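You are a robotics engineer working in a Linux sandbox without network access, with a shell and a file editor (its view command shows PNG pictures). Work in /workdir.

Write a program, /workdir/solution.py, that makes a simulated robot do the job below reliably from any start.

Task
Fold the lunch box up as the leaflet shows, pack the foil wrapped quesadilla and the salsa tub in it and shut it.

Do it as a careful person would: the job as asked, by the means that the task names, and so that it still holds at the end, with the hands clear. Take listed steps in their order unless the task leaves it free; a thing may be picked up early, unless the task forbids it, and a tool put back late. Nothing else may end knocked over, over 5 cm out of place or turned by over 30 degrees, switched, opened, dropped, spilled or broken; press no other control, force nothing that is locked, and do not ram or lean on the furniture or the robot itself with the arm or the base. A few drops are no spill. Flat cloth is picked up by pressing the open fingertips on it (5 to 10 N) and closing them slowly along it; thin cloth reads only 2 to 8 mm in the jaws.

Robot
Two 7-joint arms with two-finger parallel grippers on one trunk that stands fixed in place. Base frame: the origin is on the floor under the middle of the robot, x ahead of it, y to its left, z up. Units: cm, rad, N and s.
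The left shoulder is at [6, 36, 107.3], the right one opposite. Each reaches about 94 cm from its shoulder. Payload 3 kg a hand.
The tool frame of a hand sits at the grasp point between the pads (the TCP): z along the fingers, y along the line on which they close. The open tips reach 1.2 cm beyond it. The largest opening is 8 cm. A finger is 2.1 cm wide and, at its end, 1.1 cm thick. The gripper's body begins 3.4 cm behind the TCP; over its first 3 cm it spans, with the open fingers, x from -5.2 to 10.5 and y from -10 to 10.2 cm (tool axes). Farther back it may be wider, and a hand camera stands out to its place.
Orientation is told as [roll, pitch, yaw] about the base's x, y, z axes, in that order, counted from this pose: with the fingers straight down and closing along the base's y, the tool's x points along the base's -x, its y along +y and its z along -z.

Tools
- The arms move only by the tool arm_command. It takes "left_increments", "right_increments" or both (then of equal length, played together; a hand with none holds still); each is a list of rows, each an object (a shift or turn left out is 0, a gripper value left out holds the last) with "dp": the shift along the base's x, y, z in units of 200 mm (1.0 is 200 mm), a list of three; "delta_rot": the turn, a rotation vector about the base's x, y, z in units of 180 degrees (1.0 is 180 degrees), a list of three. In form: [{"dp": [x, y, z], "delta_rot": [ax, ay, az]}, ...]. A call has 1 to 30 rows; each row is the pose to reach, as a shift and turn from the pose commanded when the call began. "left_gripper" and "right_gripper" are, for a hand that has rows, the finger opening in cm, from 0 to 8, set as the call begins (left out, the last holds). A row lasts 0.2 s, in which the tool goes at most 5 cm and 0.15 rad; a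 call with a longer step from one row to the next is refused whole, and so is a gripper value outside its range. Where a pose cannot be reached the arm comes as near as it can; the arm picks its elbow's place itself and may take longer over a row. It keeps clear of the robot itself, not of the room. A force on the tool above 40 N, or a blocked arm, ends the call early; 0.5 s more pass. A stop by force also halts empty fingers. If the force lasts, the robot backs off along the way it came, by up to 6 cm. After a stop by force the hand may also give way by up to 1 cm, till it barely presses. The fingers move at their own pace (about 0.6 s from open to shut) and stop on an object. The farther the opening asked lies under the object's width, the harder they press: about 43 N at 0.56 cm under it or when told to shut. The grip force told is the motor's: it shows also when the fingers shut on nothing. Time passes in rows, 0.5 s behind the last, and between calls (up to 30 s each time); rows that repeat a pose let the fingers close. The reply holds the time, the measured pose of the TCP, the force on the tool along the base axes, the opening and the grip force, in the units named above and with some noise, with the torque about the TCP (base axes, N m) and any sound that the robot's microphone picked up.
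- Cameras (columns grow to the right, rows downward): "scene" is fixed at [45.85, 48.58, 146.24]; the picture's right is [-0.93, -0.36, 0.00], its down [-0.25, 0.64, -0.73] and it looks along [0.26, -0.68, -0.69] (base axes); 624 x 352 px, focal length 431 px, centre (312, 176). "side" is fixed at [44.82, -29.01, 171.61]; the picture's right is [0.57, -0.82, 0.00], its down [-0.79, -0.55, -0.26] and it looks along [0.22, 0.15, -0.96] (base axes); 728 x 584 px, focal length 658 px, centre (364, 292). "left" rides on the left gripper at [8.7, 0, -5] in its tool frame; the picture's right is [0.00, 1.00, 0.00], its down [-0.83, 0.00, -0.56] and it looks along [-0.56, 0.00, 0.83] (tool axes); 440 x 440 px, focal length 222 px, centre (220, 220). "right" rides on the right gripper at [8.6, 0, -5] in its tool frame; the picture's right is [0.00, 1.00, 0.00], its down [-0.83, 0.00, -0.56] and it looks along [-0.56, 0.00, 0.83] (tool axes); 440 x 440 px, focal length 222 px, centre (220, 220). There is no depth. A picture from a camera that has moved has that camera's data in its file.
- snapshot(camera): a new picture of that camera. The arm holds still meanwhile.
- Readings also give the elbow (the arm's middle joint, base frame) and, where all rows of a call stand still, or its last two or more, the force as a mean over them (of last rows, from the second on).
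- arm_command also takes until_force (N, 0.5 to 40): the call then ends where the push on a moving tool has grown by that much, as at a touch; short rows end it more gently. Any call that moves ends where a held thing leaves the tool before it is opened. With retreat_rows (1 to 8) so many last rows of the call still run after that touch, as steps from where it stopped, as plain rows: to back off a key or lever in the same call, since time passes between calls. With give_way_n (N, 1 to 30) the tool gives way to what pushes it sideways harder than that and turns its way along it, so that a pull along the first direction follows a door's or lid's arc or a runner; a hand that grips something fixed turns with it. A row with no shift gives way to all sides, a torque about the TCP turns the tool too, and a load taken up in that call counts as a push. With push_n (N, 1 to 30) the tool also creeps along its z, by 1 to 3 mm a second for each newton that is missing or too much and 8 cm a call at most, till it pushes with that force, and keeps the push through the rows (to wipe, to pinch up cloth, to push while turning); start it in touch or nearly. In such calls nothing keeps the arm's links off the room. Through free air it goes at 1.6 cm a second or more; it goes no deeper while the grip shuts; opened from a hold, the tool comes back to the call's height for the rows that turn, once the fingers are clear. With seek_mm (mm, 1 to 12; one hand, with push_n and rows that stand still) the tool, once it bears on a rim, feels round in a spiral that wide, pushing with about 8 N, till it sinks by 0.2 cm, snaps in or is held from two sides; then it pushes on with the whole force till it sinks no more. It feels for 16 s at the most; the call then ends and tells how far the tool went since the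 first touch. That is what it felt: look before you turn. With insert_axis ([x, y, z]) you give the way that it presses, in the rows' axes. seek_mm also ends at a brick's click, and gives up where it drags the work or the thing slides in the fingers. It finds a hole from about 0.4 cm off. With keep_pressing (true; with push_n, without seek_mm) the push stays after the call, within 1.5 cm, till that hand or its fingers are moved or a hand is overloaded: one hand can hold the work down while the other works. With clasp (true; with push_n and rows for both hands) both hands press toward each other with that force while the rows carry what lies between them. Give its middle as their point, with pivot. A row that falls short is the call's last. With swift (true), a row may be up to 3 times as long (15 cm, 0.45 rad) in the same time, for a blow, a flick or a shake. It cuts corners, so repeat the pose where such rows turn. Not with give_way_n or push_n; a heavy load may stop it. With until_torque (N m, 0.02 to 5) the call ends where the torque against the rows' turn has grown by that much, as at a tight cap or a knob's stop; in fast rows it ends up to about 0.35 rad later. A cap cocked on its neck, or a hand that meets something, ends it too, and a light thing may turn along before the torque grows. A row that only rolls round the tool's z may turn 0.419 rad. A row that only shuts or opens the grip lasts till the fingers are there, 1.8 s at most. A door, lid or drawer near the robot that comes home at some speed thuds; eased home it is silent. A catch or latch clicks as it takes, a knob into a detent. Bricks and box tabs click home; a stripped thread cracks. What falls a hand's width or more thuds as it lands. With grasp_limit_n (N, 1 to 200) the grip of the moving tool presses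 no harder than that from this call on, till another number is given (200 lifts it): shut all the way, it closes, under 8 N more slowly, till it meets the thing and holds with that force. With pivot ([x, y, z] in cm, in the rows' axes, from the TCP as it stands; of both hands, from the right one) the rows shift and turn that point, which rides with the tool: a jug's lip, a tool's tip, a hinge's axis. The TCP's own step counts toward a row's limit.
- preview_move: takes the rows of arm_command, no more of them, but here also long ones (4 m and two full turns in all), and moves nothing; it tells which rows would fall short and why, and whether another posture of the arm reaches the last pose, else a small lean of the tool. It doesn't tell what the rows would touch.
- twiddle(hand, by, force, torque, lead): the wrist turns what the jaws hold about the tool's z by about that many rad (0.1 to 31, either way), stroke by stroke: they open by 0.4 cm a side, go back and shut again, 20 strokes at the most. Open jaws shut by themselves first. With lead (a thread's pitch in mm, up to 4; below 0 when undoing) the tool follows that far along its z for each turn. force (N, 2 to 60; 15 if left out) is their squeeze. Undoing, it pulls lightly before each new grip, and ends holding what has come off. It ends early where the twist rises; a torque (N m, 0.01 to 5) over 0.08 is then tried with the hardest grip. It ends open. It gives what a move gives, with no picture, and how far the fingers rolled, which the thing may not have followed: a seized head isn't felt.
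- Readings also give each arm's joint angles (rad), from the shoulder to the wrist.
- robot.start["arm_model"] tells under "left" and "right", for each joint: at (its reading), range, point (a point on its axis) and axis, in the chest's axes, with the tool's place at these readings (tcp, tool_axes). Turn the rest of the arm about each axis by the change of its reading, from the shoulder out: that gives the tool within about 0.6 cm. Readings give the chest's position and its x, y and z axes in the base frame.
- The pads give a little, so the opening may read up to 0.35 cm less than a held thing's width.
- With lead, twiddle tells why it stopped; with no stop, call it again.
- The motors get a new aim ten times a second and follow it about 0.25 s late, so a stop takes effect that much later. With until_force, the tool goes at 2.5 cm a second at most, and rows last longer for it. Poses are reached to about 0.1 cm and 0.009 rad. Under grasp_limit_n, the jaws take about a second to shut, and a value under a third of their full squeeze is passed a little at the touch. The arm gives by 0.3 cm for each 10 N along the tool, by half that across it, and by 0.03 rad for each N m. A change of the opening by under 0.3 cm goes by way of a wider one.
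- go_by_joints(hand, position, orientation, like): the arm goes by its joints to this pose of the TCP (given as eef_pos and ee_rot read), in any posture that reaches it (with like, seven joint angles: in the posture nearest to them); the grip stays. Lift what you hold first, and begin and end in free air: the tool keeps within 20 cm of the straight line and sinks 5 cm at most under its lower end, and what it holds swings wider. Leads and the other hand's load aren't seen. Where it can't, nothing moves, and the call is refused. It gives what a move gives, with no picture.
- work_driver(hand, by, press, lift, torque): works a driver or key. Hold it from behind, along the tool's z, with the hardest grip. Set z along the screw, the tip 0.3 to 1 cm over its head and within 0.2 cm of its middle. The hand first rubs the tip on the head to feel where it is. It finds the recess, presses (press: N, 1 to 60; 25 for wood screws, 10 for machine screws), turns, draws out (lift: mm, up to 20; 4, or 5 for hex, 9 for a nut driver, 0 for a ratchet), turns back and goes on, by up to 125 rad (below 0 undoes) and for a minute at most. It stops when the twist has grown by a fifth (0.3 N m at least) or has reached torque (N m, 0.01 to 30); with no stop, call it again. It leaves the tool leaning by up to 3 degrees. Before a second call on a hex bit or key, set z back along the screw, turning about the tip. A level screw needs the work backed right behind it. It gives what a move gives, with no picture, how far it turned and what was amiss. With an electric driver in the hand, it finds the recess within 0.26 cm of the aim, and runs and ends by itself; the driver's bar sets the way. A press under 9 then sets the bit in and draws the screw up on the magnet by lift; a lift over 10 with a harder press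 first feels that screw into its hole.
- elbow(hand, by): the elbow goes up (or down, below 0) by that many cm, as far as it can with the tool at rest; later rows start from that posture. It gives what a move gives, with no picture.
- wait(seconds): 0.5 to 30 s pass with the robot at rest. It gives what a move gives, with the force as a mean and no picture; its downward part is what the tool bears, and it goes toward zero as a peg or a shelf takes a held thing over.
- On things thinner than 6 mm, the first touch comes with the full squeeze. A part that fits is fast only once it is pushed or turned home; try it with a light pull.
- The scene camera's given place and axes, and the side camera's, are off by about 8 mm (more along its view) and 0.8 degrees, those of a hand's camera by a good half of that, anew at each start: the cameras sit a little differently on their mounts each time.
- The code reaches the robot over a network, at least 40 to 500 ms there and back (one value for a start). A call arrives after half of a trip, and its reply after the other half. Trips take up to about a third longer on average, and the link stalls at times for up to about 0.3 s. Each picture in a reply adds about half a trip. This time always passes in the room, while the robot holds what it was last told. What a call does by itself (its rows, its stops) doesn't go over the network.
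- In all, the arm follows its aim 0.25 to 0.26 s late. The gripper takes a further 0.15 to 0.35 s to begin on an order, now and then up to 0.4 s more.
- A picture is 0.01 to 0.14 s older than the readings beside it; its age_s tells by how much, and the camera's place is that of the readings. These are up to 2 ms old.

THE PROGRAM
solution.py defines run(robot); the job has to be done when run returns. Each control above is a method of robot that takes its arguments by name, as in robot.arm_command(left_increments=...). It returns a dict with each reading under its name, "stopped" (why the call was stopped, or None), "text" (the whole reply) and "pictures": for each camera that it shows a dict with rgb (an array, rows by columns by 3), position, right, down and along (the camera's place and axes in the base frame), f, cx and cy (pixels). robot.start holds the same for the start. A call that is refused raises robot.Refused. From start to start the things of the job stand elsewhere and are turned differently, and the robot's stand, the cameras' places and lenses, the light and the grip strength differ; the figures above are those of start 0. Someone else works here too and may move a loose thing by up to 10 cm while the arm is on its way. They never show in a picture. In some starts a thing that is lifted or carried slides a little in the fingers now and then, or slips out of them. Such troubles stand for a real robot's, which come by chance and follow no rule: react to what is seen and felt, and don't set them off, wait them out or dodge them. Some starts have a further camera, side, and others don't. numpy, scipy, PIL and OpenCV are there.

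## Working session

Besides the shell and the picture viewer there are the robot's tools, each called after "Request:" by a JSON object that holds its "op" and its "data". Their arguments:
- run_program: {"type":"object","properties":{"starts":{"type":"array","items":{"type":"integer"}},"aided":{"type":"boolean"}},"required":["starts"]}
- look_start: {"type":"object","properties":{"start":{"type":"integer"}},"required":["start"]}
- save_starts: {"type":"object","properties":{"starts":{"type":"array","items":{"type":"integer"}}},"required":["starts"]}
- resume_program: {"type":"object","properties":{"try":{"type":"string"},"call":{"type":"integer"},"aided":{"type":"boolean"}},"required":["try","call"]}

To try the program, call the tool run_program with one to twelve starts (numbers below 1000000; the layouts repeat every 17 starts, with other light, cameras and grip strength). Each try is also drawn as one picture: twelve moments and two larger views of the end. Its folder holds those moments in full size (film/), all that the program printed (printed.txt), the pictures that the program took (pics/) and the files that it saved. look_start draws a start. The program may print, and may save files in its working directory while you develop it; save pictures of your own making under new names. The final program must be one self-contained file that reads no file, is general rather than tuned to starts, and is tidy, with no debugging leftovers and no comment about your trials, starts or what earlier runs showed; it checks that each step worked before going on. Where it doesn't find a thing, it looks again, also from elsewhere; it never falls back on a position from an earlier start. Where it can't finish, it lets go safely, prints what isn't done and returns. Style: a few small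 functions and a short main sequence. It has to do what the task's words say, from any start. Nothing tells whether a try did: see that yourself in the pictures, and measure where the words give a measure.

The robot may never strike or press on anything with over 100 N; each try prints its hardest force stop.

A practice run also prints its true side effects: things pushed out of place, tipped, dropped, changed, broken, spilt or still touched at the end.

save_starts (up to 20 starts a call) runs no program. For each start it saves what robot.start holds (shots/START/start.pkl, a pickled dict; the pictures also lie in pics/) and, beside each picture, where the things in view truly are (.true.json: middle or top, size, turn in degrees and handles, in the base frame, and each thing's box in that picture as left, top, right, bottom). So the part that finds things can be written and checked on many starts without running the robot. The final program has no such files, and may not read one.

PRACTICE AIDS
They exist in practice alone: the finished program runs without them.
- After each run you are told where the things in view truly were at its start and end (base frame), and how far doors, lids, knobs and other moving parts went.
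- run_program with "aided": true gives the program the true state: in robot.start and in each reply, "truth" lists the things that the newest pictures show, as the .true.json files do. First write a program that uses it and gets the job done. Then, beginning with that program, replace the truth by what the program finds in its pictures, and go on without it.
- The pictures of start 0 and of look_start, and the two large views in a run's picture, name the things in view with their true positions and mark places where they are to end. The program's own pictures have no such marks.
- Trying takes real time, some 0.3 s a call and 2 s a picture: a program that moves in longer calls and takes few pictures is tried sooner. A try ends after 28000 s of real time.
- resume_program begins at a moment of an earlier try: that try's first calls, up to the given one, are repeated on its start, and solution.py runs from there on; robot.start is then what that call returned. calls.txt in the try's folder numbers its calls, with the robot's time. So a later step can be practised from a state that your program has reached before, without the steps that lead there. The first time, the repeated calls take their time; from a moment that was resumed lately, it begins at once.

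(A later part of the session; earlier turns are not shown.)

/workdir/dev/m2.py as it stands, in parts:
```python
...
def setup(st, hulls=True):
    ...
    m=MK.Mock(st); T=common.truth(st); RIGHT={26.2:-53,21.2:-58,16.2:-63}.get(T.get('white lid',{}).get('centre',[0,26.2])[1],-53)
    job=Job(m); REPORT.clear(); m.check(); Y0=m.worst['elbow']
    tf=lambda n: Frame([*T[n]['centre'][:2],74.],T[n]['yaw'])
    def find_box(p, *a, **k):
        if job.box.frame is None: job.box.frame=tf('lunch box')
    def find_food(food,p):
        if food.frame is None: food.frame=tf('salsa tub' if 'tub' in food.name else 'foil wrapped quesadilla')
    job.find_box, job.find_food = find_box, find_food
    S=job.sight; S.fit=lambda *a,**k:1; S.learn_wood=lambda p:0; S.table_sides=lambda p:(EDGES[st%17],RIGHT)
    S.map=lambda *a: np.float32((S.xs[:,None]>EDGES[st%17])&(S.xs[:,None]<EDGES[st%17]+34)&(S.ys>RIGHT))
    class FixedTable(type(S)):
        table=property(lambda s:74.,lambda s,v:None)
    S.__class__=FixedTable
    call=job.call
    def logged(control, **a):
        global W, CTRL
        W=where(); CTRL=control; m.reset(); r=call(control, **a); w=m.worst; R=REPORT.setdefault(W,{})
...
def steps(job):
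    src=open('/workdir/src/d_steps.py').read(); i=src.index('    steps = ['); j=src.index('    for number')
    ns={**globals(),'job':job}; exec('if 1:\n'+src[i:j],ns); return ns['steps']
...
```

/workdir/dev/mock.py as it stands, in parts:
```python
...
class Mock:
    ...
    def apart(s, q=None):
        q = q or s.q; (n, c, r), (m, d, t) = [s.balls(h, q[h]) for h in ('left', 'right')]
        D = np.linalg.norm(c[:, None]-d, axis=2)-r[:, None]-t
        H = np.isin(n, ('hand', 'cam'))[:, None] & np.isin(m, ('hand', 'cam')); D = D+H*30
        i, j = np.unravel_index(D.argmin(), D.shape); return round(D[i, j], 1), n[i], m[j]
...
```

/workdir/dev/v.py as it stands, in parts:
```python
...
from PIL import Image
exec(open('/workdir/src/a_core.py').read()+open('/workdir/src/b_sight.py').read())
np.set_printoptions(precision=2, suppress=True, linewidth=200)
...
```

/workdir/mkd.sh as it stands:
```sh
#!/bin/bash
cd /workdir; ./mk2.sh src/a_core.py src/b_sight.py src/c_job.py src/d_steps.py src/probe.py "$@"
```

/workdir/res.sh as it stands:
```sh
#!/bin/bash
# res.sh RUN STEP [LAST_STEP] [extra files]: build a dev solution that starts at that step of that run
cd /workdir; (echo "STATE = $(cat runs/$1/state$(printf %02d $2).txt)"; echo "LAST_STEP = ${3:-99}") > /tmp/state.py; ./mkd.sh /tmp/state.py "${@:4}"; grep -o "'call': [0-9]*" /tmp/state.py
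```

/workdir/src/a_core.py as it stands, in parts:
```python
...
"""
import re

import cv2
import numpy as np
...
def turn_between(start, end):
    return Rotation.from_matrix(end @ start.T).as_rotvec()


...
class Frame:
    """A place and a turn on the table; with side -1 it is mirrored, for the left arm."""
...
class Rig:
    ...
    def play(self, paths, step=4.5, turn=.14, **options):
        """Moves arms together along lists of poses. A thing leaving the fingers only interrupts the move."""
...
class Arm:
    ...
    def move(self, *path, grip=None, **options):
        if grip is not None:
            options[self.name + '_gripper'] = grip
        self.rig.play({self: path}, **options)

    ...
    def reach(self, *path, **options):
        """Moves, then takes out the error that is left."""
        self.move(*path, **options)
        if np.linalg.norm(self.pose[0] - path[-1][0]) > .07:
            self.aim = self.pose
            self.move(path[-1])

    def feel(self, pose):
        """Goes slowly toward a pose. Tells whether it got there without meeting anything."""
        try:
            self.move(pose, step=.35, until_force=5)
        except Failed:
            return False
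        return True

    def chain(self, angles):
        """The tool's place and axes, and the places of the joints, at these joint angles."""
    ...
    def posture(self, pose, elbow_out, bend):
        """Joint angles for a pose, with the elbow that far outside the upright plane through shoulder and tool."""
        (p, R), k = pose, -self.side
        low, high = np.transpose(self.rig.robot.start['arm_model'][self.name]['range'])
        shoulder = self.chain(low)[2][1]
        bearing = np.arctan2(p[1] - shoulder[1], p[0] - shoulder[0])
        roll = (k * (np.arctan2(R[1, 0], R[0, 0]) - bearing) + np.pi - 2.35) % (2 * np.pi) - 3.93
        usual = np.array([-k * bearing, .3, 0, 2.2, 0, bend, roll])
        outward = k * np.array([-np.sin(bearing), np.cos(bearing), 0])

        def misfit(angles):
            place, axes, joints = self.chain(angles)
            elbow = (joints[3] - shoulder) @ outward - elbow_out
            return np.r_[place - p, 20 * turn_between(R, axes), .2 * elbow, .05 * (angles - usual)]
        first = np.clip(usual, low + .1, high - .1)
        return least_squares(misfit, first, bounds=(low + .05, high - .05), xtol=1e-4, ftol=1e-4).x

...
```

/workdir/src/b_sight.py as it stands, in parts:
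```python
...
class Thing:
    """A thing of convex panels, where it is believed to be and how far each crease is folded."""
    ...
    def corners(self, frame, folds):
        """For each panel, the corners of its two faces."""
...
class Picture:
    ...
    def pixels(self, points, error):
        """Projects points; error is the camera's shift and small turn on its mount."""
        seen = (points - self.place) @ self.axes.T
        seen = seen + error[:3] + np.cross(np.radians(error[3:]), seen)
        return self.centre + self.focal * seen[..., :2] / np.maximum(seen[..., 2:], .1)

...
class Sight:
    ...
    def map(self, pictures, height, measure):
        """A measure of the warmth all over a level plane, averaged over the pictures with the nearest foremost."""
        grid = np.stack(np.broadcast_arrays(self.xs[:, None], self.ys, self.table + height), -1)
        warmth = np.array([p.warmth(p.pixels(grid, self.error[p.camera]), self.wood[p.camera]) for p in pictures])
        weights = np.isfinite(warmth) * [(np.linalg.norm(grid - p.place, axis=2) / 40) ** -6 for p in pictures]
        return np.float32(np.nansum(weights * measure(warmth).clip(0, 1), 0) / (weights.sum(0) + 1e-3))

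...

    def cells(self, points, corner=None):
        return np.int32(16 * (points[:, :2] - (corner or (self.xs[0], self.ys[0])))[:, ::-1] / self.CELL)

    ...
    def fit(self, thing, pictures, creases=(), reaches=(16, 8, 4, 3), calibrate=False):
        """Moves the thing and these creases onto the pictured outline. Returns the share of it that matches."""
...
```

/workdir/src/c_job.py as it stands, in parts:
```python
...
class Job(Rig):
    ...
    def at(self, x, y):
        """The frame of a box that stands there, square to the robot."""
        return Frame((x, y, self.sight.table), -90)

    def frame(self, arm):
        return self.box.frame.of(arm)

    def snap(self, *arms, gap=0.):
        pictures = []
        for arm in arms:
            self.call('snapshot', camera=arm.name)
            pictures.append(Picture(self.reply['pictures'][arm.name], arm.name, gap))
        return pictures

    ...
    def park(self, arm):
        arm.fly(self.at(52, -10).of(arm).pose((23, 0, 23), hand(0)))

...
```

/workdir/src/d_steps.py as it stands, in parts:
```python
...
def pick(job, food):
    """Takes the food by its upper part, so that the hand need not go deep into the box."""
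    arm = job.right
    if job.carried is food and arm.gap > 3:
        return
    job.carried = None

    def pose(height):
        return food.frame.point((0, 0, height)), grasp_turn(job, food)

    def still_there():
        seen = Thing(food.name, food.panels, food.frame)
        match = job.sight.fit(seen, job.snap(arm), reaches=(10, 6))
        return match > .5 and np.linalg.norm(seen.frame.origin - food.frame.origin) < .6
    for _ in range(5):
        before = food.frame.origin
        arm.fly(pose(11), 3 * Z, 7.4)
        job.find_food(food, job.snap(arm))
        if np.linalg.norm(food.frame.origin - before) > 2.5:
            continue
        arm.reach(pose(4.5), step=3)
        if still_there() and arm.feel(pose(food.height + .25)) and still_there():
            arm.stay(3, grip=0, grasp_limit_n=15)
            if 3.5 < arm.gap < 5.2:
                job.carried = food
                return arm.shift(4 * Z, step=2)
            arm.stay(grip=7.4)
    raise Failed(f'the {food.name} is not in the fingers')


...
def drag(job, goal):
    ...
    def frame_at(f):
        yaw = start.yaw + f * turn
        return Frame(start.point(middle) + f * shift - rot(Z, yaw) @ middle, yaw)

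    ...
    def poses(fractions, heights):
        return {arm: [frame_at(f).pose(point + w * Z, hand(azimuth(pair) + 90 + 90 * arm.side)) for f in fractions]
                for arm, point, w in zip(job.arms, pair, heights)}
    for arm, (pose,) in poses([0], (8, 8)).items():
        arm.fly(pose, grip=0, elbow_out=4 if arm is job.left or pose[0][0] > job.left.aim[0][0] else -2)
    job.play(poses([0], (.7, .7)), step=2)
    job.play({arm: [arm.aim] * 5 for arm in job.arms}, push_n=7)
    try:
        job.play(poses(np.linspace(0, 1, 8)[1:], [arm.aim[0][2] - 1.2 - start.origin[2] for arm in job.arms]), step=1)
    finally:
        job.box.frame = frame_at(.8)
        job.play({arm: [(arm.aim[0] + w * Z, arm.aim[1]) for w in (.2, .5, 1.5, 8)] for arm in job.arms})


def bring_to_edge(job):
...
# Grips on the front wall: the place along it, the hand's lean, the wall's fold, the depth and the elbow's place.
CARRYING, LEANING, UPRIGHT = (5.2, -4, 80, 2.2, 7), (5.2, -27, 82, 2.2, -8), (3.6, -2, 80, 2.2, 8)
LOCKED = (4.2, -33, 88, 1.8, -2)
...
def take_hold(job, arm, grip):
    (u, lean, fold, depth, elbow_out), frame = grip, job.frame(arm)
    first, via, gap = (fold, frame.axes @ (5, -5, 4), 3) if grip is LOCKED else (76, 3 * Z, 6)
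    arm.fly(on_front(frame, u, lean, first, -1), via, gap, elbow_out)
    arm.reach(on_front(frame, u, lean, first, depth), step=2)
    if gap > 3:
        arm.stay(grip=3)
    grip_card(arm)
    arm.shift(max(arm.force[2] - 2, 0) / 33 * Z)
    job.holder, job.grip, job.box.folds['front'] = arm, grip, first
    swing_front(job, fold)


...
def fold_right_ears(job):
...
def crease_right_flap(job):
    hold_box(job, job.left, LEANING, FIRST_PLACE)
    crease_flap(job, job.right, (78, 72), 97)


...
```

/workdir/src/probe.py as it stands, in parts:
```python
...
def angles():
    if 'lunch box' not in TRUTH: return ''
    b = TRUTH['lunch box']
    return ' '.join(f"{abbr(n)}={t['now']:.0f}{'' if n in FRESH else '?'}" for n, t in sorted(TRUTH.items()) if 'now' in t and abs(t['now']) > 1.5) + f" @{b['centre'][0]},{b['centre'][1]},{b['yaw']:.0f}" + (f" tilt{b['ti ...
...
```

```bash
cd /workdir && python3 - <<'E'
s=open('src/b_sight.py').read()
s=s.replace('''    def cells(self''','''    def fills_outline(self, thing, picture):
        """Tells whether the top of a lying thing shows pale all over where it is believed to be."""
        top = thing.corners(thing.frame, thing.folds)[0][1]
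        points = top.mean(0) + np.linspace(.4, .9, 6)[:, None, None] * (top - top.mean(0))
        warmth = picture.warmth(picture.pixels(points, self.error[picture.camera]), self.wood[picture.camera])
        return (warmth < .6).sum() > .85 * np.isfinite(warmth).sum()

    def cells(self''')
open('src/b_sight.py','w').write(s)
s=open('src/d_steps.py').read()
s=s.replace('''        seen = Thing(food.name, food.panels, food.frame)
        match = job.sight.fit(seen, job.snap(arm), reaches=(10, 6))
        return match > .5 and np.linalg.norm(seen.frame.origin - food.frame.origin) < .6
''','''        return job.sight.fills_outline(food, *job.snap(arm, gap=arm.gap))
''')
s=s.replace("arm.reach(pose(4.5), step=3)\n        if still_there() and arm.feel","arm.reach(pose(4), step=3)\n        if arm.feel")
s=s.replace("(u, lean, fold, depth, elbow_out), frame","(u, lean, fold, depth, *posture), frame").replace("via, gap, elbow_out)","via, gap, *posture)")
open('src/d_steps.py','w').write(s)
s=open('dev/m2.py').read()
s=s.replace("S.learn_wood=","S.fills_outline=lambda *a:True; S.learn_wood=")
open('dev/m2.py','w').write(s)
E
cat > /tmp/q.py <<'E'
import sys; sys.argv=['x']; src=open('/workdir/dev/m2.py').read().split("if __name__")[0]; exec(src)
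from multiprocessing import Pool
def trial(g):
    global LEANING
    LEANING=g; job=setup(14,False); job.edge=25; job.box.frame=job.at(53,-10); job.box.folds.update(front=60,back=66); job.sight.table
    for a in job.arms: job.park(a)
    lo=[9,9,99,None,0]; hk=m.hook; last=[None]
    def hook(s):
        if job.holder:
            q=s.q['left']; lo[0]=min(lo[0],abs(q[5])); lo[1]=min(lo[1],q[5]); d=s.apart()
            if d[0]<lo[2]: lo[2:4]=d[0],d[1:]
            if last[0] is not None: lo[4]=max(lo[4],abs(q-last[0]).max())
            last[0]=q
    m.hook=hook; fold_right_ears(job); crease_right_flap(job)
    return g,np.round(lo[:2],2),lo[2:4],round(lo[4],2),m.q['left']
G=[(5.2,l,82,2.2,e,b) for l in(-12,-20,-27,-34) for e,b in((-4,.6),(0,.6),(4,.6),(8,.6),(12,.6),(4,-.4),(9,-.4))]
with Pool(8) as p:
    for r in p.map(trial,G): print(*r)
E
nproc; time python3 /tmp/q.py
```

```text
2
(5.2, -12, 82, 2.2, -4, 0.6) [ 0.  -0.1] [np.float64(1.3), ('l7', 'hand')] 0.08 [ 0.9  0.6 -0.   2.2  0.5  0.1 -1.2]
(5.2, -12, 82, 2.2, 0, 0.6) [ 0.  -0.1] [np.float64(1.3), ('l7', 'hand')] 0.14 [ 0.6  0.6  0.2  2.2 -0.2  0.1 -0.7]
(5.2, -12, 82, 2.2, 4, 0.6) [ 0.  -0.1] [np.float64(1.3), ('l7', 'hand')] 0.22 [ 0.3  0.6  0.3  2.2 -0.7  0.2 -0.3]
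(5.2, -12, 82, 2.2, 8, 0.6) [0.1 0.1] [np.float64(1.3), ('l7', 'hand')] 0.22 [ 0.2  0.7  0.4  2.2 -0.9  0.2 -0.2]
(5.2, -12, 82, 2.2, 12, 0.6) [0.2 0.2] [np.float64(1.3), ('l7', 'hand')] 0.17 [ 0.1  0.7  0.6  2.1 -1.1  0.3 -0.1]
(5.2, -12, 82, 2.2, 4, -0.4) [ 0.  -0.1] [np.float64(1.3), ('l7', 'hand')] 0.22 [ 0.3  0.6  0.3  2.2 -0.7  0.2 -0.3]
(5.2, -12, 82, 2.2, 9, -0.4) [0.1 0.1] [np.float64(1.3), ('l7', 'hand')] 0.22 [ 0.2  0.7  0.5  2.2 -0.9  0.2 -0.2]
(5.2, -20, 82, 2.2, -4, 0.6) [ 0.  -0.1] [np.float64(0.4), ('fork', 'l6')] 0.48 [ 0.8  0.6  0.   2.2  1.2  0.1 -1.9]
(5.2, -20, 82, 2.2, 0, 0.6) [ 0.  -0.4] [np.float64(1.5), ('fork', 'l6')] 0.35 [ 0.8  0.6  0.   2.2  1.2  0.1 -1.9]
(5.2, -20, 82, 2.2, 4, 0.6) [ 0.1 -0.3] [np.float64(3.0), ('l7', 'hand')] 0.12 [ 0.3  0.6  0.3  2.3 -0.2 -0.  -0.7]
(5.2, -20, 82, 2.2, 8, 0.6) [ 0.  -0.4] [np.float64(3.0), ('l7', 'hand')] 0.5 [ 0.1  0.7  0.5  2.2 -1.1  0.1 -0.1]
(5.2, -20, 82, 2.2, 12, 0.6) [ 0.  -0.1] [np.float64(3.0), ('l7', 'hand')] 0.41 [ 0.1  0.7  0.5  2.2 -1.1  0.1 -0.1]
(5.2, -20, 82, 2.2, 4, -0.4) [ 0.1 -0.3] [np.float64(3.0), ('l7', 'hand')] 0.12 [ 0.3  0.6  0.3  2.3 -0.2 -0.  -0.7]
(5.2, -20, 82, 2.2, 9, -0.4) [ 0.  -0.4] [np.float64(3.0), ('l7', 'hand')] 0.52 [ 0.1  0.7  0.5  2.2 -1.1  0.1 -0.1]
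(5.2, -27, 82, 2.2, -4, 0.6) [0.2 0.2] [np.float64(-0.1), ('fork', 'l6')] 0.19 [ 0.8  0.6  0.   2.1  1.6  0.2 -2.3]
(5.2, -27, 82, 2.2, 0, 0.6) [ 0.4 -0.5] [np.float64(4.4), ('l7', 'hand')] 0.42 [ 0.6  0.7 -0.1  1.9 -1.8 -0.4  0.8]
(5.2, -27, 82, 2.2, 4, 0.6) [ 0.  -0.5] [np.float64(4.4), ('l7', 'hand')] 0.5 [ 0.   0.8  0.5  2.1 -1.3 -0.   0.1]
(5.2, -27, 82, 2.2, 8, 0.6) [ 0.1 -0.4] [np.float64(4.4), ('l7', 'hand')] 0.11 [ 0.2  0.7  0.5  2.3 -0.4 -0.2 -0.7]
(5.2, -27, 82, 2.2, 12, 0.6) [ 0.1 -0.5] [np.float64(0.5), ('fork', 'l6')] 0.26 [ 0.3  0.7  0.6  2.2  1.2 -0.1 -2.1]
(5.2, -27, 82, 2.2, 4, -0.4) [ 0.  -0.5] [np.float64(4.4), ('l7', 'hand')] 0.5 [ 0.   0.8  0.5  2.1 -1.3 -0.   0.1]
(5.2, -27, 82, 2.2, 9, -0.4) [ 0.2 -0.4] [np.float64(4.4), ('l7', 'hand')] 0.08 [ 0.2  0.7  0.6  2.3  0.3 -0.2 -1.3]
(5.2, -34, 82, 2.2, -4, 0.6) [ 0.3 -0.6] [np.float64(5.9), ('l7', 'hand')] 0.25 [ 0.1  0.8  0.4  2.2 -1.1 -0.3 -0.1]
(5.2, -34, 82, 2.2, 0, 0.6) [ 0.3 -0.6] [np.float64(5.9), ('l7', 'hand')] 0.25 [ 0.1  0.8  0.4  2.2 -1.1 -0.3 -0.1]
(5.2, -34, 82, 2.2, 4, 0.6) [ 0.3 -0.6] [np.float64(5.9), ('l7', 'hand')] 0.25 [ 0.1  0.8  0.4  2.2 -1.1 -0.3 -0.1]
(5.2, -34, 82, 2.2, 8, 0.6) [ 0.3 -0.5] [np.float64(5.9), ('l7', 'hand')] 0.26 [ 0.1  0.8  0.4  2.2 -0.9 -0.3 -0.3]
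(5.2, -34, 82, 2.2, 12, 0.6) [ 0.2 -0.5] [np.float64(5.9), ('l7', 'hand')] 0.1 [ 0.   0.8  0.6  2.3 -0.5 -0.2 -0.7]
(5.2, -34, 82, 2.2, 4, -0.4) [ 0.3 -0.6] [np.float64(5.9), ('l7', 'hand')] 0.25 [ 0.1  0.8  0.4  2.2 -1.1 -0.3 -0.1]
(5.2, -34, 82, 2.2, 9, -0.4) [ 0.3 -0.6] [np.float64(5.9), ('l7', 'hand')] 0.19 [ 0.1  0.8  0.4  2.2 -1.1 -0.3 -0.1]
real	1m17.496s
user	2m29.406s
sys	0m0.987s
```

```bash
cd /workdir && python3 - <<'E'
s=open('/tmp/q.py').read()
s=s.replace("def trial(g):","def trial(gp):\n    g,pl=gp").replace("job.box.frame=job.at(53,-10);","job.box.frame=Frame((*pl[:2],74),pl[2]);").replace("return g,","return g,pl,")
s=s.replace("G=[(5.2,l,82,2.2,e,b) for l in(-12,-20,-27,-34) for e,b in((-4,.6),(0,.6),(4,.6),(8,.6),(12,.6),(4,-.4),(9,-.4))]","G=[((5.2,l,82,2.2,e,-.4),pl) for l in(-28,-31) for e in(9,10) for pl in((53,-10,-90),(51.2,-10,-90),(55,-10,-90),(53,-8,-90),(53,-12,-90),(53,-10,-85),(53,-10,-95))]").replace("Pool(8)","Pool(2)")
open('/tmp/q.py','w').write(s)
E
python3 /tmp/q.py | sed 's/np.float64//'
```

```text
(5.2, -28, 82, 2.2, 9, -0.4) (53, -10, -90) [ 0.2 -0.4] [(4.7), ('l7', 'hand')] 0.08 [ 0.1  0.7  0.5  2.3 -0.2 -0.2 -0.9]
(5.2, -28, 82, 2.2, 9, -0.4) (51.2, -10, -90) [ 0.2 -0.4] [(4.7), ('l7', 'hand')] 0.08 [ 0.2  0.7  0.6  2.4 -0.  -0.2 -1. ]
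(5.2, -28, 82, 2.2, 9, -0.4) (55, -10, -90) [ 0.1 -0.4] [(4.7), ('l7', 'hand')] 0.14 [ 0.1  0.8  0.5  2.2 -0.6 -0.1 -0.5]
(5.2, -28, 82, 2.2, 9, -0.4) (53, -8, -90) [ 0.2 -0.4] [(4.7), ('l7', 'hand')] 0.12 [ 0.1  0.7  0.5  2.3 -0.5 -0.2 -0.7]
(5.2, -28, 82, 2.2, 9, -0.4) (53, -12, -90) [ 0.2 -0.4] [(4.7), ('l7', 'hand')] 0.08 [ 0.2  0.7  0.6  2.3  0.3 -0.2 -1.3]
(5.2, -28, 82, 2.2, 9, -0.4) (53, -10, -85) [ 0.2 -0.5] [(4.7), ('l7', 'hand')] 0.08 [ 0.2  0.7  0.6  2.3  0.6 -0.2 -1.5]
(5.2, -28, 82, 2.2, 9, -0.4) (53, -10, -95) [ 0.  -0.5] [(4.7), ('l7', 'hand')] 0.45 [ 0.6  0.8 -0.1  1.9 -1.9 -0.5  0.8]
(5.2, -28, 82, 2.2, 10, -0.4) (53, -10, -90) [ 0.2 -0.4] [(4.7), ('l7', 'hand')] 0.08 [ 0.1  0.7  0.6  2.3  0.3 -0.2 -1.4]
(5.2, -28, 82, 2.2, 10, -0.4) (51.2, -10, -90) [ 0.2 -0.5] [(4.7), ('l7', 'hand')] 0.08 [ 0.1  0.7  0.6  2.4  0.3 -0.2 -1.3]
(5.2, -28, 82, 2.2, 10, -0.4) (55, -10, -90) [ 0.1 -0.4] [(4.7), ('l7', 'hand')] 0.09 [ 0.1  0.7  0.6  2.2  0.4 -0.1 -1.5]
(5.2, -28, 82, 2.2, 10, -0.4) (53, -8, -90) [ 0.2 -0.4] [(4.7), ('l7', 'hand')] 0.08 [ 0.1  0.7  0.6  2.4 -0.1 -0.2 -1.1]
(5.2, -28, 82, 2.2, 10, -0.4) (53, -12, -90) [ 0.1 -0.5] [(4.4), ('fork', 'l6')] 0.12 [ 0.3  0.7  0.6  2.2  0.9 -0.1 -1.9]
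(5.2, -28, 82, 2.2, 10, -0.4) (53, -10, -85) [ 0.2 -0.5] [(4.7), ('l7', 'hand')] 0.1 [ 0.2  0.7  0.7  2.2  0.8 -0.2 -1.7]
(5.2, -28, 82, 2.2, 10, -0.4) (53, -10, -95) [ 0.  -0.5] [(4.7), ('l7', 'hand')] 0.47 [ 0.6  0.8 -0.1  1.9 -1.8 -0.5  0.8]
(5.2, -31, 82, 2.2, 9, -0.4) (53, -10, -90) [ 0.2 -0.5] [(5.3), ('l7', 'hand')] 0.16 [ 0.1  0.7  0.4  2.2 -0.8 -0.2 -0.4]
(5.2, -31, 82, 2.2, 9, -0.4) (51.2, -10, -90) [ 0.2 -0.5] [(5.3), ('l7', 'hand')] 0.13 [ 0.1  0.7  0.4  2.3 -0.6 -0.3 -0.6]
(5.2, -31, 82, 2.2, 9, -0.4) (55, -10, -90) [ 0.1 -0.5] [(5.3), ('l7', 'hand')] 0.38 [-0.1  0.9  0.6  2.1 -1.3 -0.   0. ]
(5.2, -31, 82, 2.2, 9, -0.4) (53, -8, -90) [ 0.2 -0.5] [(5.3), ('l7', 'hand')] 0.19 [ 0.1  0.7  0.4  2.3 -1.  -0.2 -0.3]
(5.2, -31, 82, 2.2, 9, -0.4) (53, -12, -90) [ 0.2 -0.5] [(5.3), ('l7', 'hand')] 0.14 [ 0.2  0.8  0.5  2.2 -0.7 -0.2 -0.5]
(5.2, -31, 82, 2.2, 9, -0.4) (53, -10, -85) [ 0.3 -0.5] [(5.3), ('l7', 'hand')] 0.08 [ 0.2  0.7  0.5  2.3 -0.1 -0.3 -0.9]
(5.2, -31, 82, 2.2, 9, -0.4) (53, -10, -95) [ 0.  -0.5] [(5.3), ('l7', 'hand')] 0.49 [-0.2  0.9  0.7  2.1 -1.3  0.  -0.2]
(5.2, -31, 82, 2.2, 10, -0.4) (53, -10, -90) [ 0.2 -0.5] [(5.3), ('l7', 'hand')] 0.11 [ 0.1  0.7  0.5  2.3 -0.5 -0.2 -0.6]
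(5.2, -31, 82, 2.2, 10, -0.4) (51.2, -10, -90) [ 0.2 -0.5] [(5.3), ('l7', 'hand')] 0.1 [ 0.1  0.7  0.5  2.4 -0.4 -0.2 -0.8]
(5.2, -31, 82, 2.2, 10, -0.4) (55, -10, -90) [ 0.1 -0.5] [(5.3), ('l7', 'hand')] 0.17 [ 0.   0.8  0.5  2.2 -0.9 -0.1 -0.3]
(5.2, -31, 82, 2.2, 10, -0.4) (53, -8, -90) [ 0.2 -0.5] [(5.3), ('l7', 'hand')] 0.14 [ 0.   0.7  0.5  2.3 -0.7 -0.2 -0.5]
(5.2, -31, 82, 2.2, 10, -0.4) (53, -12, -90) [ 0.2 -0.4] [(5.3), ('l7', 'hand')] 0.09 [ 0.1  0.8  0.5  2.3 -0.3 -0.2 -0.8]
(5.2, -31, 82, 2.2, 10, -0.4) (53, -10, -85) [ 0.3 -0.5] [(5.3), ('l7', 'hand')] 0.07 [ 0.1  0.7  0.6  2.3  0.1 -0.3 -1.1]
(5.2, -31, 82, 2.2, 10, -0.4) (53, -10, -95) [ 0.  -0.4] [(5.3), ('l7', 'hand')] 0.43 [ 0.4  0.8  0.1  1.9 -1.8 -0.4  0.7]
```

```bash
cd /workdir && python3 - <<'E'
s=open('src/a_core.py').read()
s=s.replace('''        """Joint angles for a pose, with the elbow that far outside the upright plane through shoulder and tool."""
''','''        """Joint angles for a pose, with the elbow that far outside the upright plane through shoulder and tool.

        With None for that, the forearm stays untwisted.
        """
''')
s=s.replace('''            elbow = (joints[3] - shoulder) @ outward - elbow_out
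            return np.r_[place - p, 20 * turn_between(R, axes), .2 * elbow, .05 * (angles - usual)]
''','''            swivel = angles[4] if elbow_out is None else .2 * ((joints[3] - shoulder) @ outward - elbow_out)
            return np.r_[place - p, 20 * turn_between(R, axes), swivel, .05 * (angles - usual)]
''')
open('src/a_core.py','w').write(s)
s=open('/tmp/q.py').read()
s=s.replace("G=[((5.2,l,82,2.2,e,-.4),pl) for l in(-28,-31) for e in(9,10)","G=[((5.2,l,82,2.2,e),pl) for l in(-29,) for e in(None,)")
open('/tmp/q.py','w').write(s)
E
sed -i 's/(5.2, -27, 82, 2.2, -8)/(5.2, -29, 82, 2.2, None)/' src/d_steps.py; python3 /tmp/q.py | sed 's/np.float64//'; python3 dev/m2.py 0 5 9 | grep -v -E "carry_box|roll_in|click"
```

```text
(5.2, -29, 82, 2.2, None) (53, -10, -90) [ 0.2 -0.4] [(4.9), ('l7', 'hand')] 0.08 [ 0.1  0.7  0.6  2.3 -0.1 -0.2 -1. ]
(5.2, -29, 82, 2.2, None) (51.2, -10, -90) [ 0.2 -0.5] [(4.9), ('l7', 'hand')] 0.08 [ 0.1  0.7  0.6  2.4 -0.1 -0.2 -1. ]
(5.2, -29, 82, 2.2, None) (55, -10, -90) [ 0.1 -0.4] [(4.9), ('l7', 'hand')] 0.08 [ 0.1  0.7  0.6  2.3 -0.1 -0.1 -1.1]
(5.2, -29, 82, 2.2, None) (53, -8, -90) [ 0.2 -0.4] [(4.9), ('l7', 'hand')] 0.08 [ 0.   0.7  0.6  2.4 -0.1 -0.2 -1.1]
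(5.2, -29, 82, 2.2, None) (53, -12, -90) [ 0.2 -0.4] [(4.9), ('l7', 'hand')] 0.08 [ 0.2  0.7  0.5  2.3 -0.1 -0.2 -1. ]
(5.2, -29, 82, 2.2, None) (53, -10, -85) [ 0.2 -0.5] [(4.9), ('l7', 'hand')] 0.08 [ 0.2  0.7  0.5  2.3 -0.1 -0.2 -0.9]
(5.2, -29, 82, 2.2, None) (53, -10, -95) [ 0.1 -0.4] [(4.9), ('l7', 'hand')] 0.08 [ 0.   0.7  0.6  2.3 -0.  -0.1 -1.2]
0 5 fold_right_ears 46 calls 70 s
    0 fold_ear:5<fold_right_ears:7 rJ f+/RLW=1.1; rJ f-/RLW=1.3;
    0 fold_ear:6<fold_right_ears:7 j6=0.11;
    0 fold_ear:7<fold_right_ears:7 j6=0.01;
    0 fold_ear:9<fold_right_ears:7 j6=0.01;
0 6 crease_right_flap 16 calls 25 s
    0 view:2<look:3 j6=0.03; speed=-0.38;
0 7 fold_left_ears 21 calls 30 s
    0 release:2<hold_box:8 j6=0.1;
    0 park:1<hold_box:9 j6=0.03;
    0 fold_ear:6<fold_left_ears:3 j6=0.1;
    0 fold_ear:7<fold_left_ears:3 arms=3.6 hand l7; j6=0.0;
    0 fold_ear:9<fold_left_ears:3 arms=3.6 hand l7; j6=0.0;
0 8 lock_right_side 30 calls 43 s
    0 view:2<look:3 j6=0.13; speed=-0.52;
    0 lock_right_side:8 lJ f-/LLW=0.8;
    0 lock_right_side:10 l body/LLW=-0.0;
    0 lock_right_side:18 l body/LLW=-0.2;
0 9 crease_left_flap 44 calls 72 s
    0 start_back_ear:5<crease_left_flap:4 l bbox/LLW=0.0;
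    0 start_back_ear:6<crease_left_flap:4 arms=3.6 fork l6; j6=0.02;
    0 fold_ear:5<crease_left_flap:5 j6=0.02; lJ f+/LLW=1.2; lJ f-/LLW=0.8;
    0 fold_ear:7<crease_left_flap:5 l bbox/LLW=-0.2; l bbox/LID=-0.1;
    0 fold_ear:6<crease_left_flap:6 j6=0.01;
    0 fold_ear:7<crease_left_flap:6 j6=0.04;
    0 fold_ear:9<crease_left_flap:6 j6=0.01;
    0 crease_flap:15<crease_left_flap:7 j6=0.04;
    0 crease_flap:16<crease_left_flap:7 j6=0.11;
    0 crease_flap:18<crease_left_flap:7 j6=0.11;
    0 crease_flap:20<crease_left_flap:7 j6=0.14;
    0 crease_flap:23<crease_left_flap:7 l body/LLW=0.1;
right end -53 total 299 434
```

```bash
cd /workdir && python3 - <<'E'
s=open('src/d_steps.py').read()
s=s.replace('''    try:
        job.play(poses(np.linspace(0, 1, 8)[1:], [arm.aim[0][2] - 1.2 - start.origin[2] for arm in job.arms]), step=1)
    finally:
        job.box.frame = frame_at(.8)
        job.play({arm: [(arm.aim[0] + w * Z, arm.aim[1]) for w in (.2, .5, 1.5, 8)] for arm in job.arms})
''','''    job.box.frame = frame_at(.5)
    with suppress(Failed):
        job.play(poses(np.linspace(0, 1, 8)[1:], [arm.aim[0][2] - 1.2 - start.origin[2] for arm in job.arms]), step=1)
        job.box.frame = frame_at(.8)
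    job.play({arm: [(arm.aim[0] + w * Z, arm.aim[1]) for w in (.2, .5, 1.5, 8)] for arm in job.arms})
''')
open('src/d_steps.py','w').write(s)
s=open('src/a_core.py').read()
s=s.replace("import re\n","import re\nfrom contextlib import suppress\n")
s=s.replace('''        try:
            self.move(pose, step=.35, until_force=5)
        except Failed:
            return False
        return True
''','''        with suppress(Failed):
            self.move(pose, step=.35, until_force=5)
            return True
''')
open('src/a_core.py','w').write(s)
E
./mkd.sh
```

```text
(no output)
```

Request:
{"op": "run_program", "data": {"starts": [14,0,9], "aided": true}}

```text
start 14: the program ran to its end; ended at 432 s after 252 calls; force stops 2, the hardest at 40 N; side effects: lunch left front ear is still touched; lunch back is still touched; lunch left back ear is still touched; picture: runs/089_start14/film.png
truly, at the start (base frame, cm): lunch box middle [46.8, -7.0, 74.1], turned -74.0 degrees; foil wrapped quesadilla middle [40.9, -37.6, 74.8], turned -6.0 degrees; lunch box inside top [47.2, -6.9, 74.3], turned -74.0 degrees; salsa tub middle [51.3, -33.1, 75.0], turned -116.0 degrees; lunch box left wall top middle [43.0, 6.3, 74.1], turned to 0.0 degrees (shut 90.0, open 0.0); lunch box left outer wall middle [43.8, 3.5, 74.1], turned to -0.0 degrees (shut 90.0, open 0.0); lunch box left inner wall middle [42.2, 9.0, 74.1], turned to 0.0 degrees (shut 90.0, open 0.0); lunch box left front ear middle [36.6, 0.8, 74.1], turned to -0.0 degrees (shut 90.0, open 0.0); lunch box right inner wall middle [51.4, -22.9, 74.1], turned to 0.0 degrees (shut 90.0, open 0.0); lunch box left back ear middle [51.3, 5.0, 74.1], turned to 0.0 degrees (shut 90.0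, open 0.0); lunch box right wall top middle [50.7, -20.2, 74.1], turned to 0.0 degrees (shut 90.0, open 0.0); lunch box right front ear middle [42.3, -19.0, 74.1], turned to -0.0 degrees (shut 90.0, open 0.0); lunch box front wall middle [39.4, -9.1, 74.1], turned to 0.0 degrees (shut 90.0, open 0.0); green lid middle [41.8, 21.2, 75.2], turned 90.0 degrees; lunch box right outer wall middle [49.9, -17.4, 74.1], turned to -0.0 degrees (shut 90.0, open 0.0); lunch box back wall middle [54.3, -4.8, 74.1], turned to -0.0 degrees (shut 90.0, open 0.0)
truly, at the end (base frame, cm): lunch box middle [52.7, -10.5, 74.2], turned -96.0 degrees; foil wrapped quesadilla middle [50.0, -43.0, 74.8], turned 0.0 degrees; lunch box inside top [53.1, -10.6, 74.3], turned -96.0 degrees; salsa tub middle [31.6, -43.2, 75.0], turned -116.0 degrees; lunch box left back ear middle [59.3, -0.9, 76.5], turned to 2.1 degrees (shut 90.0, open 0.0); lunch box left outer wall middle [53.9, 0.3, 74.2], turned to 0.9 degrees (shut 90.0, open 0.0); lunch box left front ear middle [50.5, -1.6, 76.6], turned to 75.3 degrees (shut 90.0, open 0.0); lunch box left lid wing middle [60.5, -2.3, 84.3], turned to 1.4 degrees (shut 90.0, open 0.0); lunch box left wall top middle [54.2, 3.2, 74.2], turned to 0.9 degrees (shut 90.0, open 0.0); lunch box right inner wall middle [50.9, -26.8, 76.3], turned to 1.2 degrees (shut 90.0, open 0.0); lunch box left inner wall middle [54.5, 6.0, 74.4], turned to 0.6 degrees (shut 90.0, open 0.0); lunch box back wall middle [58.3, -11.1, 76.7], turned to 81.5 degrees (shut 90.0, open 0.0); lunch box right wall top middle [51.2, -24.0, 75.5], turned to 1.2 degrees (shut 90.0, open 0.0); lunch box lid middle [59.5, -11.3, 84.2], turned to -1.2 degrees (shut 90.0, open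 0.0); lunch box front wall middle [47.4, -9.9, 76.7], turned to 88.4 degrees (shut 90.0, open 0.0); lunch box right outer wall middle [51.5, -21.3, 74.8], turned to 13.9 degrees (shut 90.0, open 0.0)
truly, parts that move: lunch box left wall top turns from 90 (shut) to 0 (open) degrees: 0 at the start, -0.2 to 1 on the way, 0.9 at the end; lunch box left outer wall turns from 90 (shut) to 0 (open) degrees: -0 at the start, -0.1 to 2.5 on the way, 0.9 at the end; lunch box left inner wall turns from 90 (shut) to 0 (open) degrees: 0 at the start, 0 to 0.7 on the way, 0.6 at the end; lunch box left front ear turns from 90 (shut) to 0 (open) degrees: -0 at the start, -0.4 to 147.5 on the way, 75.3 at the end; lunch box right inner wall turns from 90 (shut) to 0 (open) degrees: 0 at the start, 0 to 8.6 on the way, 1.2 at the end; lunch box left back ear turns from 90 (shut) to 0 (open) degrees: 0 at the start, -3.1 to 3.1 on the way, 2.1 at the end; lunch box right wall top turns from 90 (shut) to 0 (open) degrees: 0 at the start, 0 to 9.6 on the way, 1.2 at the end; lunch box right front ear turns from 90 (shut) to 0 (open) degrees: -0 at the start, -0 to 147 on the way, 78.8 at the end
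Stopped: stopped in row 2 (right hand): the force on the tool passed its limit at 40 N (the readings are from after the stop); the commanded pose is now the measured one. Not done: lock right side, crease left flap, lock left side, place box, pack, pack, fold wings, shut lid

start 0: the program ran to its end; ended at 331 s after 208 calls; force stops 0; side effects: lunch front is still touched; picture: runs/089_start0/film.png
truly, at the start (base frame, cm): lunch box middle [60.2, -11.8, 74.1], turned -30.0 degrees; foil wrapped quesadilla middle [49.3, -31.8, 74.8], turned 155.0 degrees; lunch box inside top [60.4, -11.5, 74.3], turned -30.0 degrees; salsa tub middle [67.8, -35.3, 75.0], turned -77.0 degrees; lunch box left back ear middle [55.1, 0.0, 74.1], turned to 0.0 degrees (shut 90.0, open 0.0); lunch box left inner wall middle [45.8, -3.5, 74.1], turned to 0.0 degrees (shut 90.0, open 0.0); lunch box left wall top middle [48.2, -4.9, 74.1], turned to 0.0 degrees (shut 90.0, open 0.0); lunch box left outer wall middle [50.7, -6.4, 74.1], turned to -0.0 degrees (shut 90.0, open 0.0); lunch box left lid wing middle [60.2, 6.2, 74.1], turned to 0.0 degrees (shut 90.0, open 0.0); lunch box left front ear middle [47.4, -13.3, 74.1], turned to -0.0 degrees (shut 90.0, open 0.0); lunch box back wall middle [64.1, -5.1, 74.1], turned to -0.0 degrees (shut 90.0, open 0.0); lunch box lid middle [67.9, 1.5, 74.1], turned to -0.0 degrees (shut 90.0, open 0.0); white lid middle [48.0, 26.2, 75.2], turned 90.0 degrees; green lid middle [56.8, 26.2, 75.2], turned 90.0 degrees; lunch box tuck flap middle [71.6, 7.8, 74.1], turned to -0.0 degrees (shut 90.0, open 0.0); lunch box front wall middle [56.3, -18.5, 74.1], turned to 0.0 degrees (shut 90.0, open 0.0)
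truly, at the end (base frame, cm): lunch box middle [53.4, -9.6, 74.2], turned -91.0 degrees; foil wrapped quesadilla middle [50.1, -40.7, 74.8], turned 180.0 degrees; lunch box inside top [53.8, -9.6, 74.3], turned -91.0 degrees; salsa tub middle [61.4, -40.8, 75.0], turned -78.0 degrees; lunch box left front ear middle [48.1, 0.8, 76.5], turned to 0.3 degrees (shut 90.0, open 0.0); lunch box front wall middle [47.8, -9.4, 76.6], turned to 81.8 degrees (shut 90.0, open 0.0); lunch box left outer wall middle [53.7, 1.3, 74.2], turned to 0.3 degrees (shut 90.0, open 0.0); lunch box left wall top middle [53.8, 4.2, 74.2], turned to -0.2 degrees (shut 90.0, open 0.0); lunch box left inner wall middle [53.8, 7.0, 74.2], turned to 0.2 degrees (shut 90.0, open 0.0); lunch box left back ear middle [60.1, 0.6, 76.2], turned to -1.1 degrees (shut 90.0, open 0.0); lunch box back wall middle [59.9, -9.7, 76.4], turned to 60.7 degrees (shut 90.0, open 0.0); lunch box right lid wing middle [63.5, -18.8, 83.2], turned to 0.8 degrees (shut 90.0, open 0.0); lunch box right front ear middle [49.9, -17.9, 76.9], turned to 78.1 degrees (shut 90.0, open 0.0); lunch box left lid wing middle [63.9, -0.8, 83.1], turned to 0.3 degrees (shut 90.0, open 0.0); lunch box tuck flap middle [67.2, -9.9, 89.4], turned to 1.2 degrees (shut 90.0, open 0.0); lunch box lid middle [63.7, -9.8, 83.0], turned to 0.1 degrees (shut 90.0, open 0.0)
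truly, parts that move: lunch box left back ear turns from 90 (shut) to 0 (open) degrees: 0 at the start, -2.6 to 0.2 on the way, -1.1 at the end; lunch box left inner wall turns from 90 (shut) to 0 (open) degrees: 0 at the start, 0 to 0.3 on the way, 0.2 at the end; lunch box left wall top turns from 90 (shut) to 0 (open) degrees: 0 at the start, -0.2 to 0 on the way, -0.2 at the end; lunch box left outer wall turns from 90 (shut) to 0 (open) degrees: -0 at the start, -0.2 to 0.3 on the way, 0.3 at the end; lunch box left lid wing turns from 90 (shut) to 0 (open) degrees: 0 at the start, 0 to 0.3 on the way, 0.3 at the end; lunch box left front ear turns from 90 (shut) to 0 (open) degrees: -0 at the start, -0 to 0.3 on the way, 0.3 at the end; lunch box back wall turns from 90 (shut) to 0 (open) degrees: -0 at the start, -0 to 137.4 on the way, 60.7 at the end; lunch box lid turns from 90 (shut) to 0 (open) degrees: -0 at the start, -0.5 to 12.4 on the way, 0.1 at the end
Stopped: stopped in row 4 (right hand): the arm was blocked (forearm on something outside); the commanded pose is now the measured one. Not done: crease right flap, fold left ears, lock right side, crease left flap, lock left side, place box, pack, pack, fold wings, shut lid

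start 9: the program ran to its end; ended at 140 s after 83 calls; force stops 2, the hardest at 40 N; side effects: none; picture: runs/089_start9/film.png
truly, at the start (base frame, cm): lunch box middle [46.2, -4.6, 74.1], turned 165.0 degrees; foil wrapped quesadilla middle [49.2, -40.2, 74.8], turned -174.0 degrees; lunch box inside top [46.1, -5.0, 74.3], turned 165.0 degrees; salsa tub middle [39.8, -37.4, 75.0], turned 174.0 degrees; lunch box tuck flap middle [40.2, -26.5, 74.1], turned to -0.0 degrees (shut 90.0, open 0.0); lunch box lid middle [42.1, -19.5, 74.1], turned to -0.0 degrees (shut 90.0, open 0.0); lunch box left lid wing middle [50.8, -22.0, 74.1], turned to 0.0 degrees (shut 90.0, open 0.0); lunch box left front ear middle [58.2, 0.0, 74.1], turned to -0.0 degrees (shut 90.0, open 0.0); lunch box leaflet middle [82.4, -6.4, 87.3], turned -85.0 degrees; lunch box right lid wing middle [33.4, -17.2, 74.1], turned to 0.0 degrees (shut 90.0, open 0.0); lunch box left wall top middle [59.5, -8.3, 74.1], turned to 0.0 degrees (shut 90.0, open 0.0); lunch box left outer wall middle [56.7, -7.5, 74.1], turned to -0.0 degrees (shut 90.0, open 0.0); lunch box left inner wall middle [62.2, -9.0, 74.1], turned to 0.0 degrees (shut 90.0, open 0.0); lunch box front wall middle [48.3, 2.9, 74.1], turned to 0.0 degrees (shut 90.0, open 0.0); lunch box back wall middle [44.1, -12.1, 74.1], turned to -0.0 degrees (shut 90.0, open 0.0); lunch box left back ear middle [54.1, -14.7, 74.1], turned to 0.0 degrees (shut 90.0, open 0.0)
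truly, at the end (base frame, cm): lunch box middle [44.9, -6.5, 74.2], turned -157.0 degrees; foil wrapped quesadilla middle [49.2, -40.2, 74.8], turned -174.0 degrees; lunch box inside top [45.1, -6.9, 74.3], turned -157.0 degrees; salsa tub middle [59.7, -40.7, 75.0], turned 174.0 degrees; lunch box left back ear middle [57.4, -9.6, 74.2], turned to 0.1 degrees (shut 90.0, open 0.0); lunch box left outer wall middle [55.0, -2.3, 74.2], turned to -0.0 degrees (shut 90.0, open 0.0); lunch box left lid wing middle [59.3, -17.4, 74.2], turned to 0.2 degrees (shut 90.0, open 0.0); lunch box left wall top middle [57.7, -1.2, 74.2], turned to 0.3 degrees (shut 90.0, open 0.0); lunch box left inner wall middle [60.3, -0.1, 74.2], turned to 0.0 degrees (shut 90.0, open 0.0); lunch box back wall middle [48.0, -13.7, 74.2], turned to -0.0 degrees (shut 90.0, open 0.0); lunch box lid middle [50.9, -20.8, 74.2], turned to 0.0 degrees (shut 90.0, open 0.0); lunch box left front ear middle [51.4, 4.5, 74.2], turned to 0.1 degrees (shut 90.0, open 0.0); lunch box tuck flap middle [53.7, -27.5, 74.2], turned to 0.3 degrees (shut 90.0, open 0.0); lunch box front wall middle [41.9, 0.7, 74.2], turned to 0.1 degrees (shut 90.0, open 0.0); lunch box right back ear middle [38.4, -17.5, 74.2], turned to 0.2 degrees (shut 90.0, open 0.0); lunch box right lid wing middle [42.6, -24.3, 74.2], turned to 0.5 degrees (shut 90.0, open 0.0)
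truly, parts that move: lunch box tuck flap turns from 90 (shut) to 0 (open) degrees: -0 at the start, -0 to 0.3 on the way, 0.3 at the end; lunch box lid turns from 90 (shut) to 0 (open) degrees: -0 at the start, -0 to -0 on the way, 0 at the end; lunch box left lid wing turns from 90 (shut) to 0 (open) degrees: 0 at the start, 0 to 0.2 on the way, 0.2 at the end; lunch box left front ear turns from 90 (shut) to 0 (open) degrees: -0 at the start, -0 to 0.1 on the way, 0.1 at the end; lunch box right lid wing turns from 90 (shut) to 0 (open) degrees: 0 at the start, 0 to 0.5 on the way, 0.5 at the end; lunch box left wall top turns from 90 (shut) to 0 (open) degrees: 0 at the start, 0 to 0.3 on the way, 0.3 at the end; lunch box left outer wall turns from 90 (shut) to 0 (open) degrees: -0 at the start, -0 to -0 on the way, -0 at the end; lunch box left inner wall turns from 90 (shut) to 0 (open) degrees: 0 at the start, 0 to 0 on the way, 0 at the end
Stopped: the robot refused: it found no way there; nothing moved. Not done: raise front, raise back, fold right ears, crease right flap, fold left ears, lock right side, crease left flap, lock left side, place box, pack, pack, fold wings, shut lid
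```

```bash
cd /workdir; tail -22 runs/089_start0/log.txt | cut -c1-330; echo; sed -n '/== 3 /,$p' runs/089_start9/log.txt | grep -v bring_to_edge:[45].[lr|] | cut -c1-260
```

```text
[191] start_back_ear:4 l[5.8 -5.8 4.2] F[-0.9 -0.8 5.4] g0.26 r[14.9 2.2 24.2] F[-0.3 -0.3 0.2] g7.01 | BW=65 FW=81 @53.5,-9.7,-91
[192] start_back_ear:4 l[5.8 -5.8 4.2] F[0.1 -1.1 7.2] g0.26 r[17.6 4.6 10.8] F[0.9 0.0 0.2] g7.01 | BW=65 FW=82 @53.5,-9.7,-91
[193] start_back_ear:4 l[5.8 -5.8 4.2] F[-1.5 0.6 5.2] g0.26 r[17.4 4.7 6.0] F[1.0 0.5 1.3] g7.01 | BW=65? FW=82 @53.5,-9.7,-91
[194] start_back_ear:5 l[5.8 -5.9 4.2] F[0.8 -1.5 5.9] g0.26 r[12.7 4.7 2.9] F[1.2 0.3 -0.1] g7.01 | BW=66 FW=82 @53.6,-9.6,-91
[195] start_back_ear:6 l[5.7 -5.8 4.2] F[-0.7 0.0 5.2] g0.26 r[11.0 0.9 10.9] F[-0.9 0.3 -0.3] g7.01 | BW=66? FW=82 RBE=48 @53.5,-9.6,-91
[196] fold_ear:5 l[5.7 -5.8 4.2] F[-0.9 -0.2 6.5] g0.26 r[11.0 0.9 10.9] F[0.7 0.6 0.2] g0.01 | BW=66? FW=82 RBE=48 @53.5,-9.6,-91
[197] fold_ear:5 l[5.7 -5.8 4.2] F[-1.5 1.2 4.5] g0.26 r[14.6 -9.2 9.2] F[1.2 0.4 -0.5] g0.01 | BW=71 FW=82 RBE=48 @53.5,-9.6,-91
[198] fold_ear:6 l[5.8 -5.8 4.2] F[-0.9 -0.2 7.2] g0.26 r[11.4 -9.0 2.8] F[0.4 0.2 0.1] g0.01 | BW=71 FW=82 RBE=48 @53.5,-9.7,-91
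[199] fold_ear:7 l[5.8 -5.8 4.2] F[-0.0 -0.6 5.2] g0.26 r[6.7 -2.4 3.8] F[0.1 0.8 -1.2] g0.01 | BW=70 FW=82 RBE=48 RFE=149 @53.5,-9.6,-91
[200] fold_ear:9 l[5.7 -5.8 4.2] F[0.8 -0.2 6.4] g0.26 r[12.0 -3.7 8.5] F[0.2 -0.2 -0.3] g0.01 | BW=70? FW=82 RBE=48 RFE=78 @53.5,-9.6,-91
[201] fold_right_ears:6 l[5.7 -5.8 4.2] F[2.6 -0.9 6.3] g0.26 r[12.0 -3.3 23.8] F[0.0 -0.1 0.0] g0.01 | BW=69 FW=82 RBE=48 RFE=78 @53.5,-9.6,-91
[202] fold_right_ears:6 l[5.7 -5.8 4.2] F[-1.1 -0.1 5.9] g0.26 r[15.1 2.5 24.1] F[0.1 -0.5 -0.5] g0.01 | BW=69 FW=82 RBE=48? RFE=78 @53.5,-9.6,-91
[203] fold_right_ears:6 l[5.7 -5.8 4.2] F[-1.1 -0.1 5.9] g0.26 | BW=69 FW=82 RBE=48? RFE=78 @53.5,-9.6,-91
   FIT fold_right_ears:6 lunch box q=0.81 err [ 0.01  0.15 -0.01] -1.0 prior [0.03 0.23] back 71/69
[204] fold_ear:5 l[5.7 -5.8 4.2] F[-0.9 0.0 5.8] g0.26 r[15.9 6.0 9.6] F[0.3 0.0 0.5] g0.01 q[0.3 0.5 -0.3 2.4 -1.1 -0.5 1.0] | BW=68 FW=82 RBE=48 RFE=78? @53.5,-9.6,-91
[205] fold_ear:6 l[5.7 -5.8 4.2] F[0.1 -0.9 6.9] g0.26 r[12.9 5.9 3.5] F[-0.5 -0.4 -0.9] g0.01 q[0.3 0.7 -0.3 2.3 -0.8 -0.6 0.7] | BW=68 FW=82 RBE=48 RFE=78 @53.5,-9.6,-91
[206] fold_ear:7 l[5.7 -5.8 4.2] F[-1.6 -1.2 7.1] g0.26 r[6.6 3.2 5.0] F[1.1 0.1 -0.1] g0.01 | BW=61 FW=82 RBE=135 RFE=78 @53.5,-9.6,-91
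[207] fold_ear:9 l[5.7 -5.8 4.2] F[-1.0 -0.7 5.7] g0.26 r[13.2 3.7 9.6] F[0.7 0.6 0.8] g0.01 q[0.3 0.4 -0.2 2.5 -0.7 -0.5 0.7] | BW=61? FW=82 RBE=70 RFE=78 @53.5,-9.6,-91
== 6 crease_right_flap t 328.4
[208] hold_box:15 l[5.8 -5.8 4.2] F[2.0 -3.4 6.1] g0.26 r[12.7 3.3 20.9] F[-0.3 0.6 -0.4] g0.01 | BW=61 FW=82 RBE=70? RFE=78 @53.4,-9.6,-91
   STOP stopped in row 4 (right hand): the arm was blocked (forearm on something outside); the commanded pose is now the measured one | side); the commanded pose is now the measured one 0.1 0.7 0.6 2.3 -0.1 -0.2 -1.1 -1.1 0.3 1.2 2.5 -1.1 -0.0 0.9
   FAILED check:2 stopped in row 4 (right hand): the arm was blocked (forearm on something outside); the commanded pose is now the measured one
bash: ]: command not found
grep: Unmatched [, [^, [:, [., or [=
```

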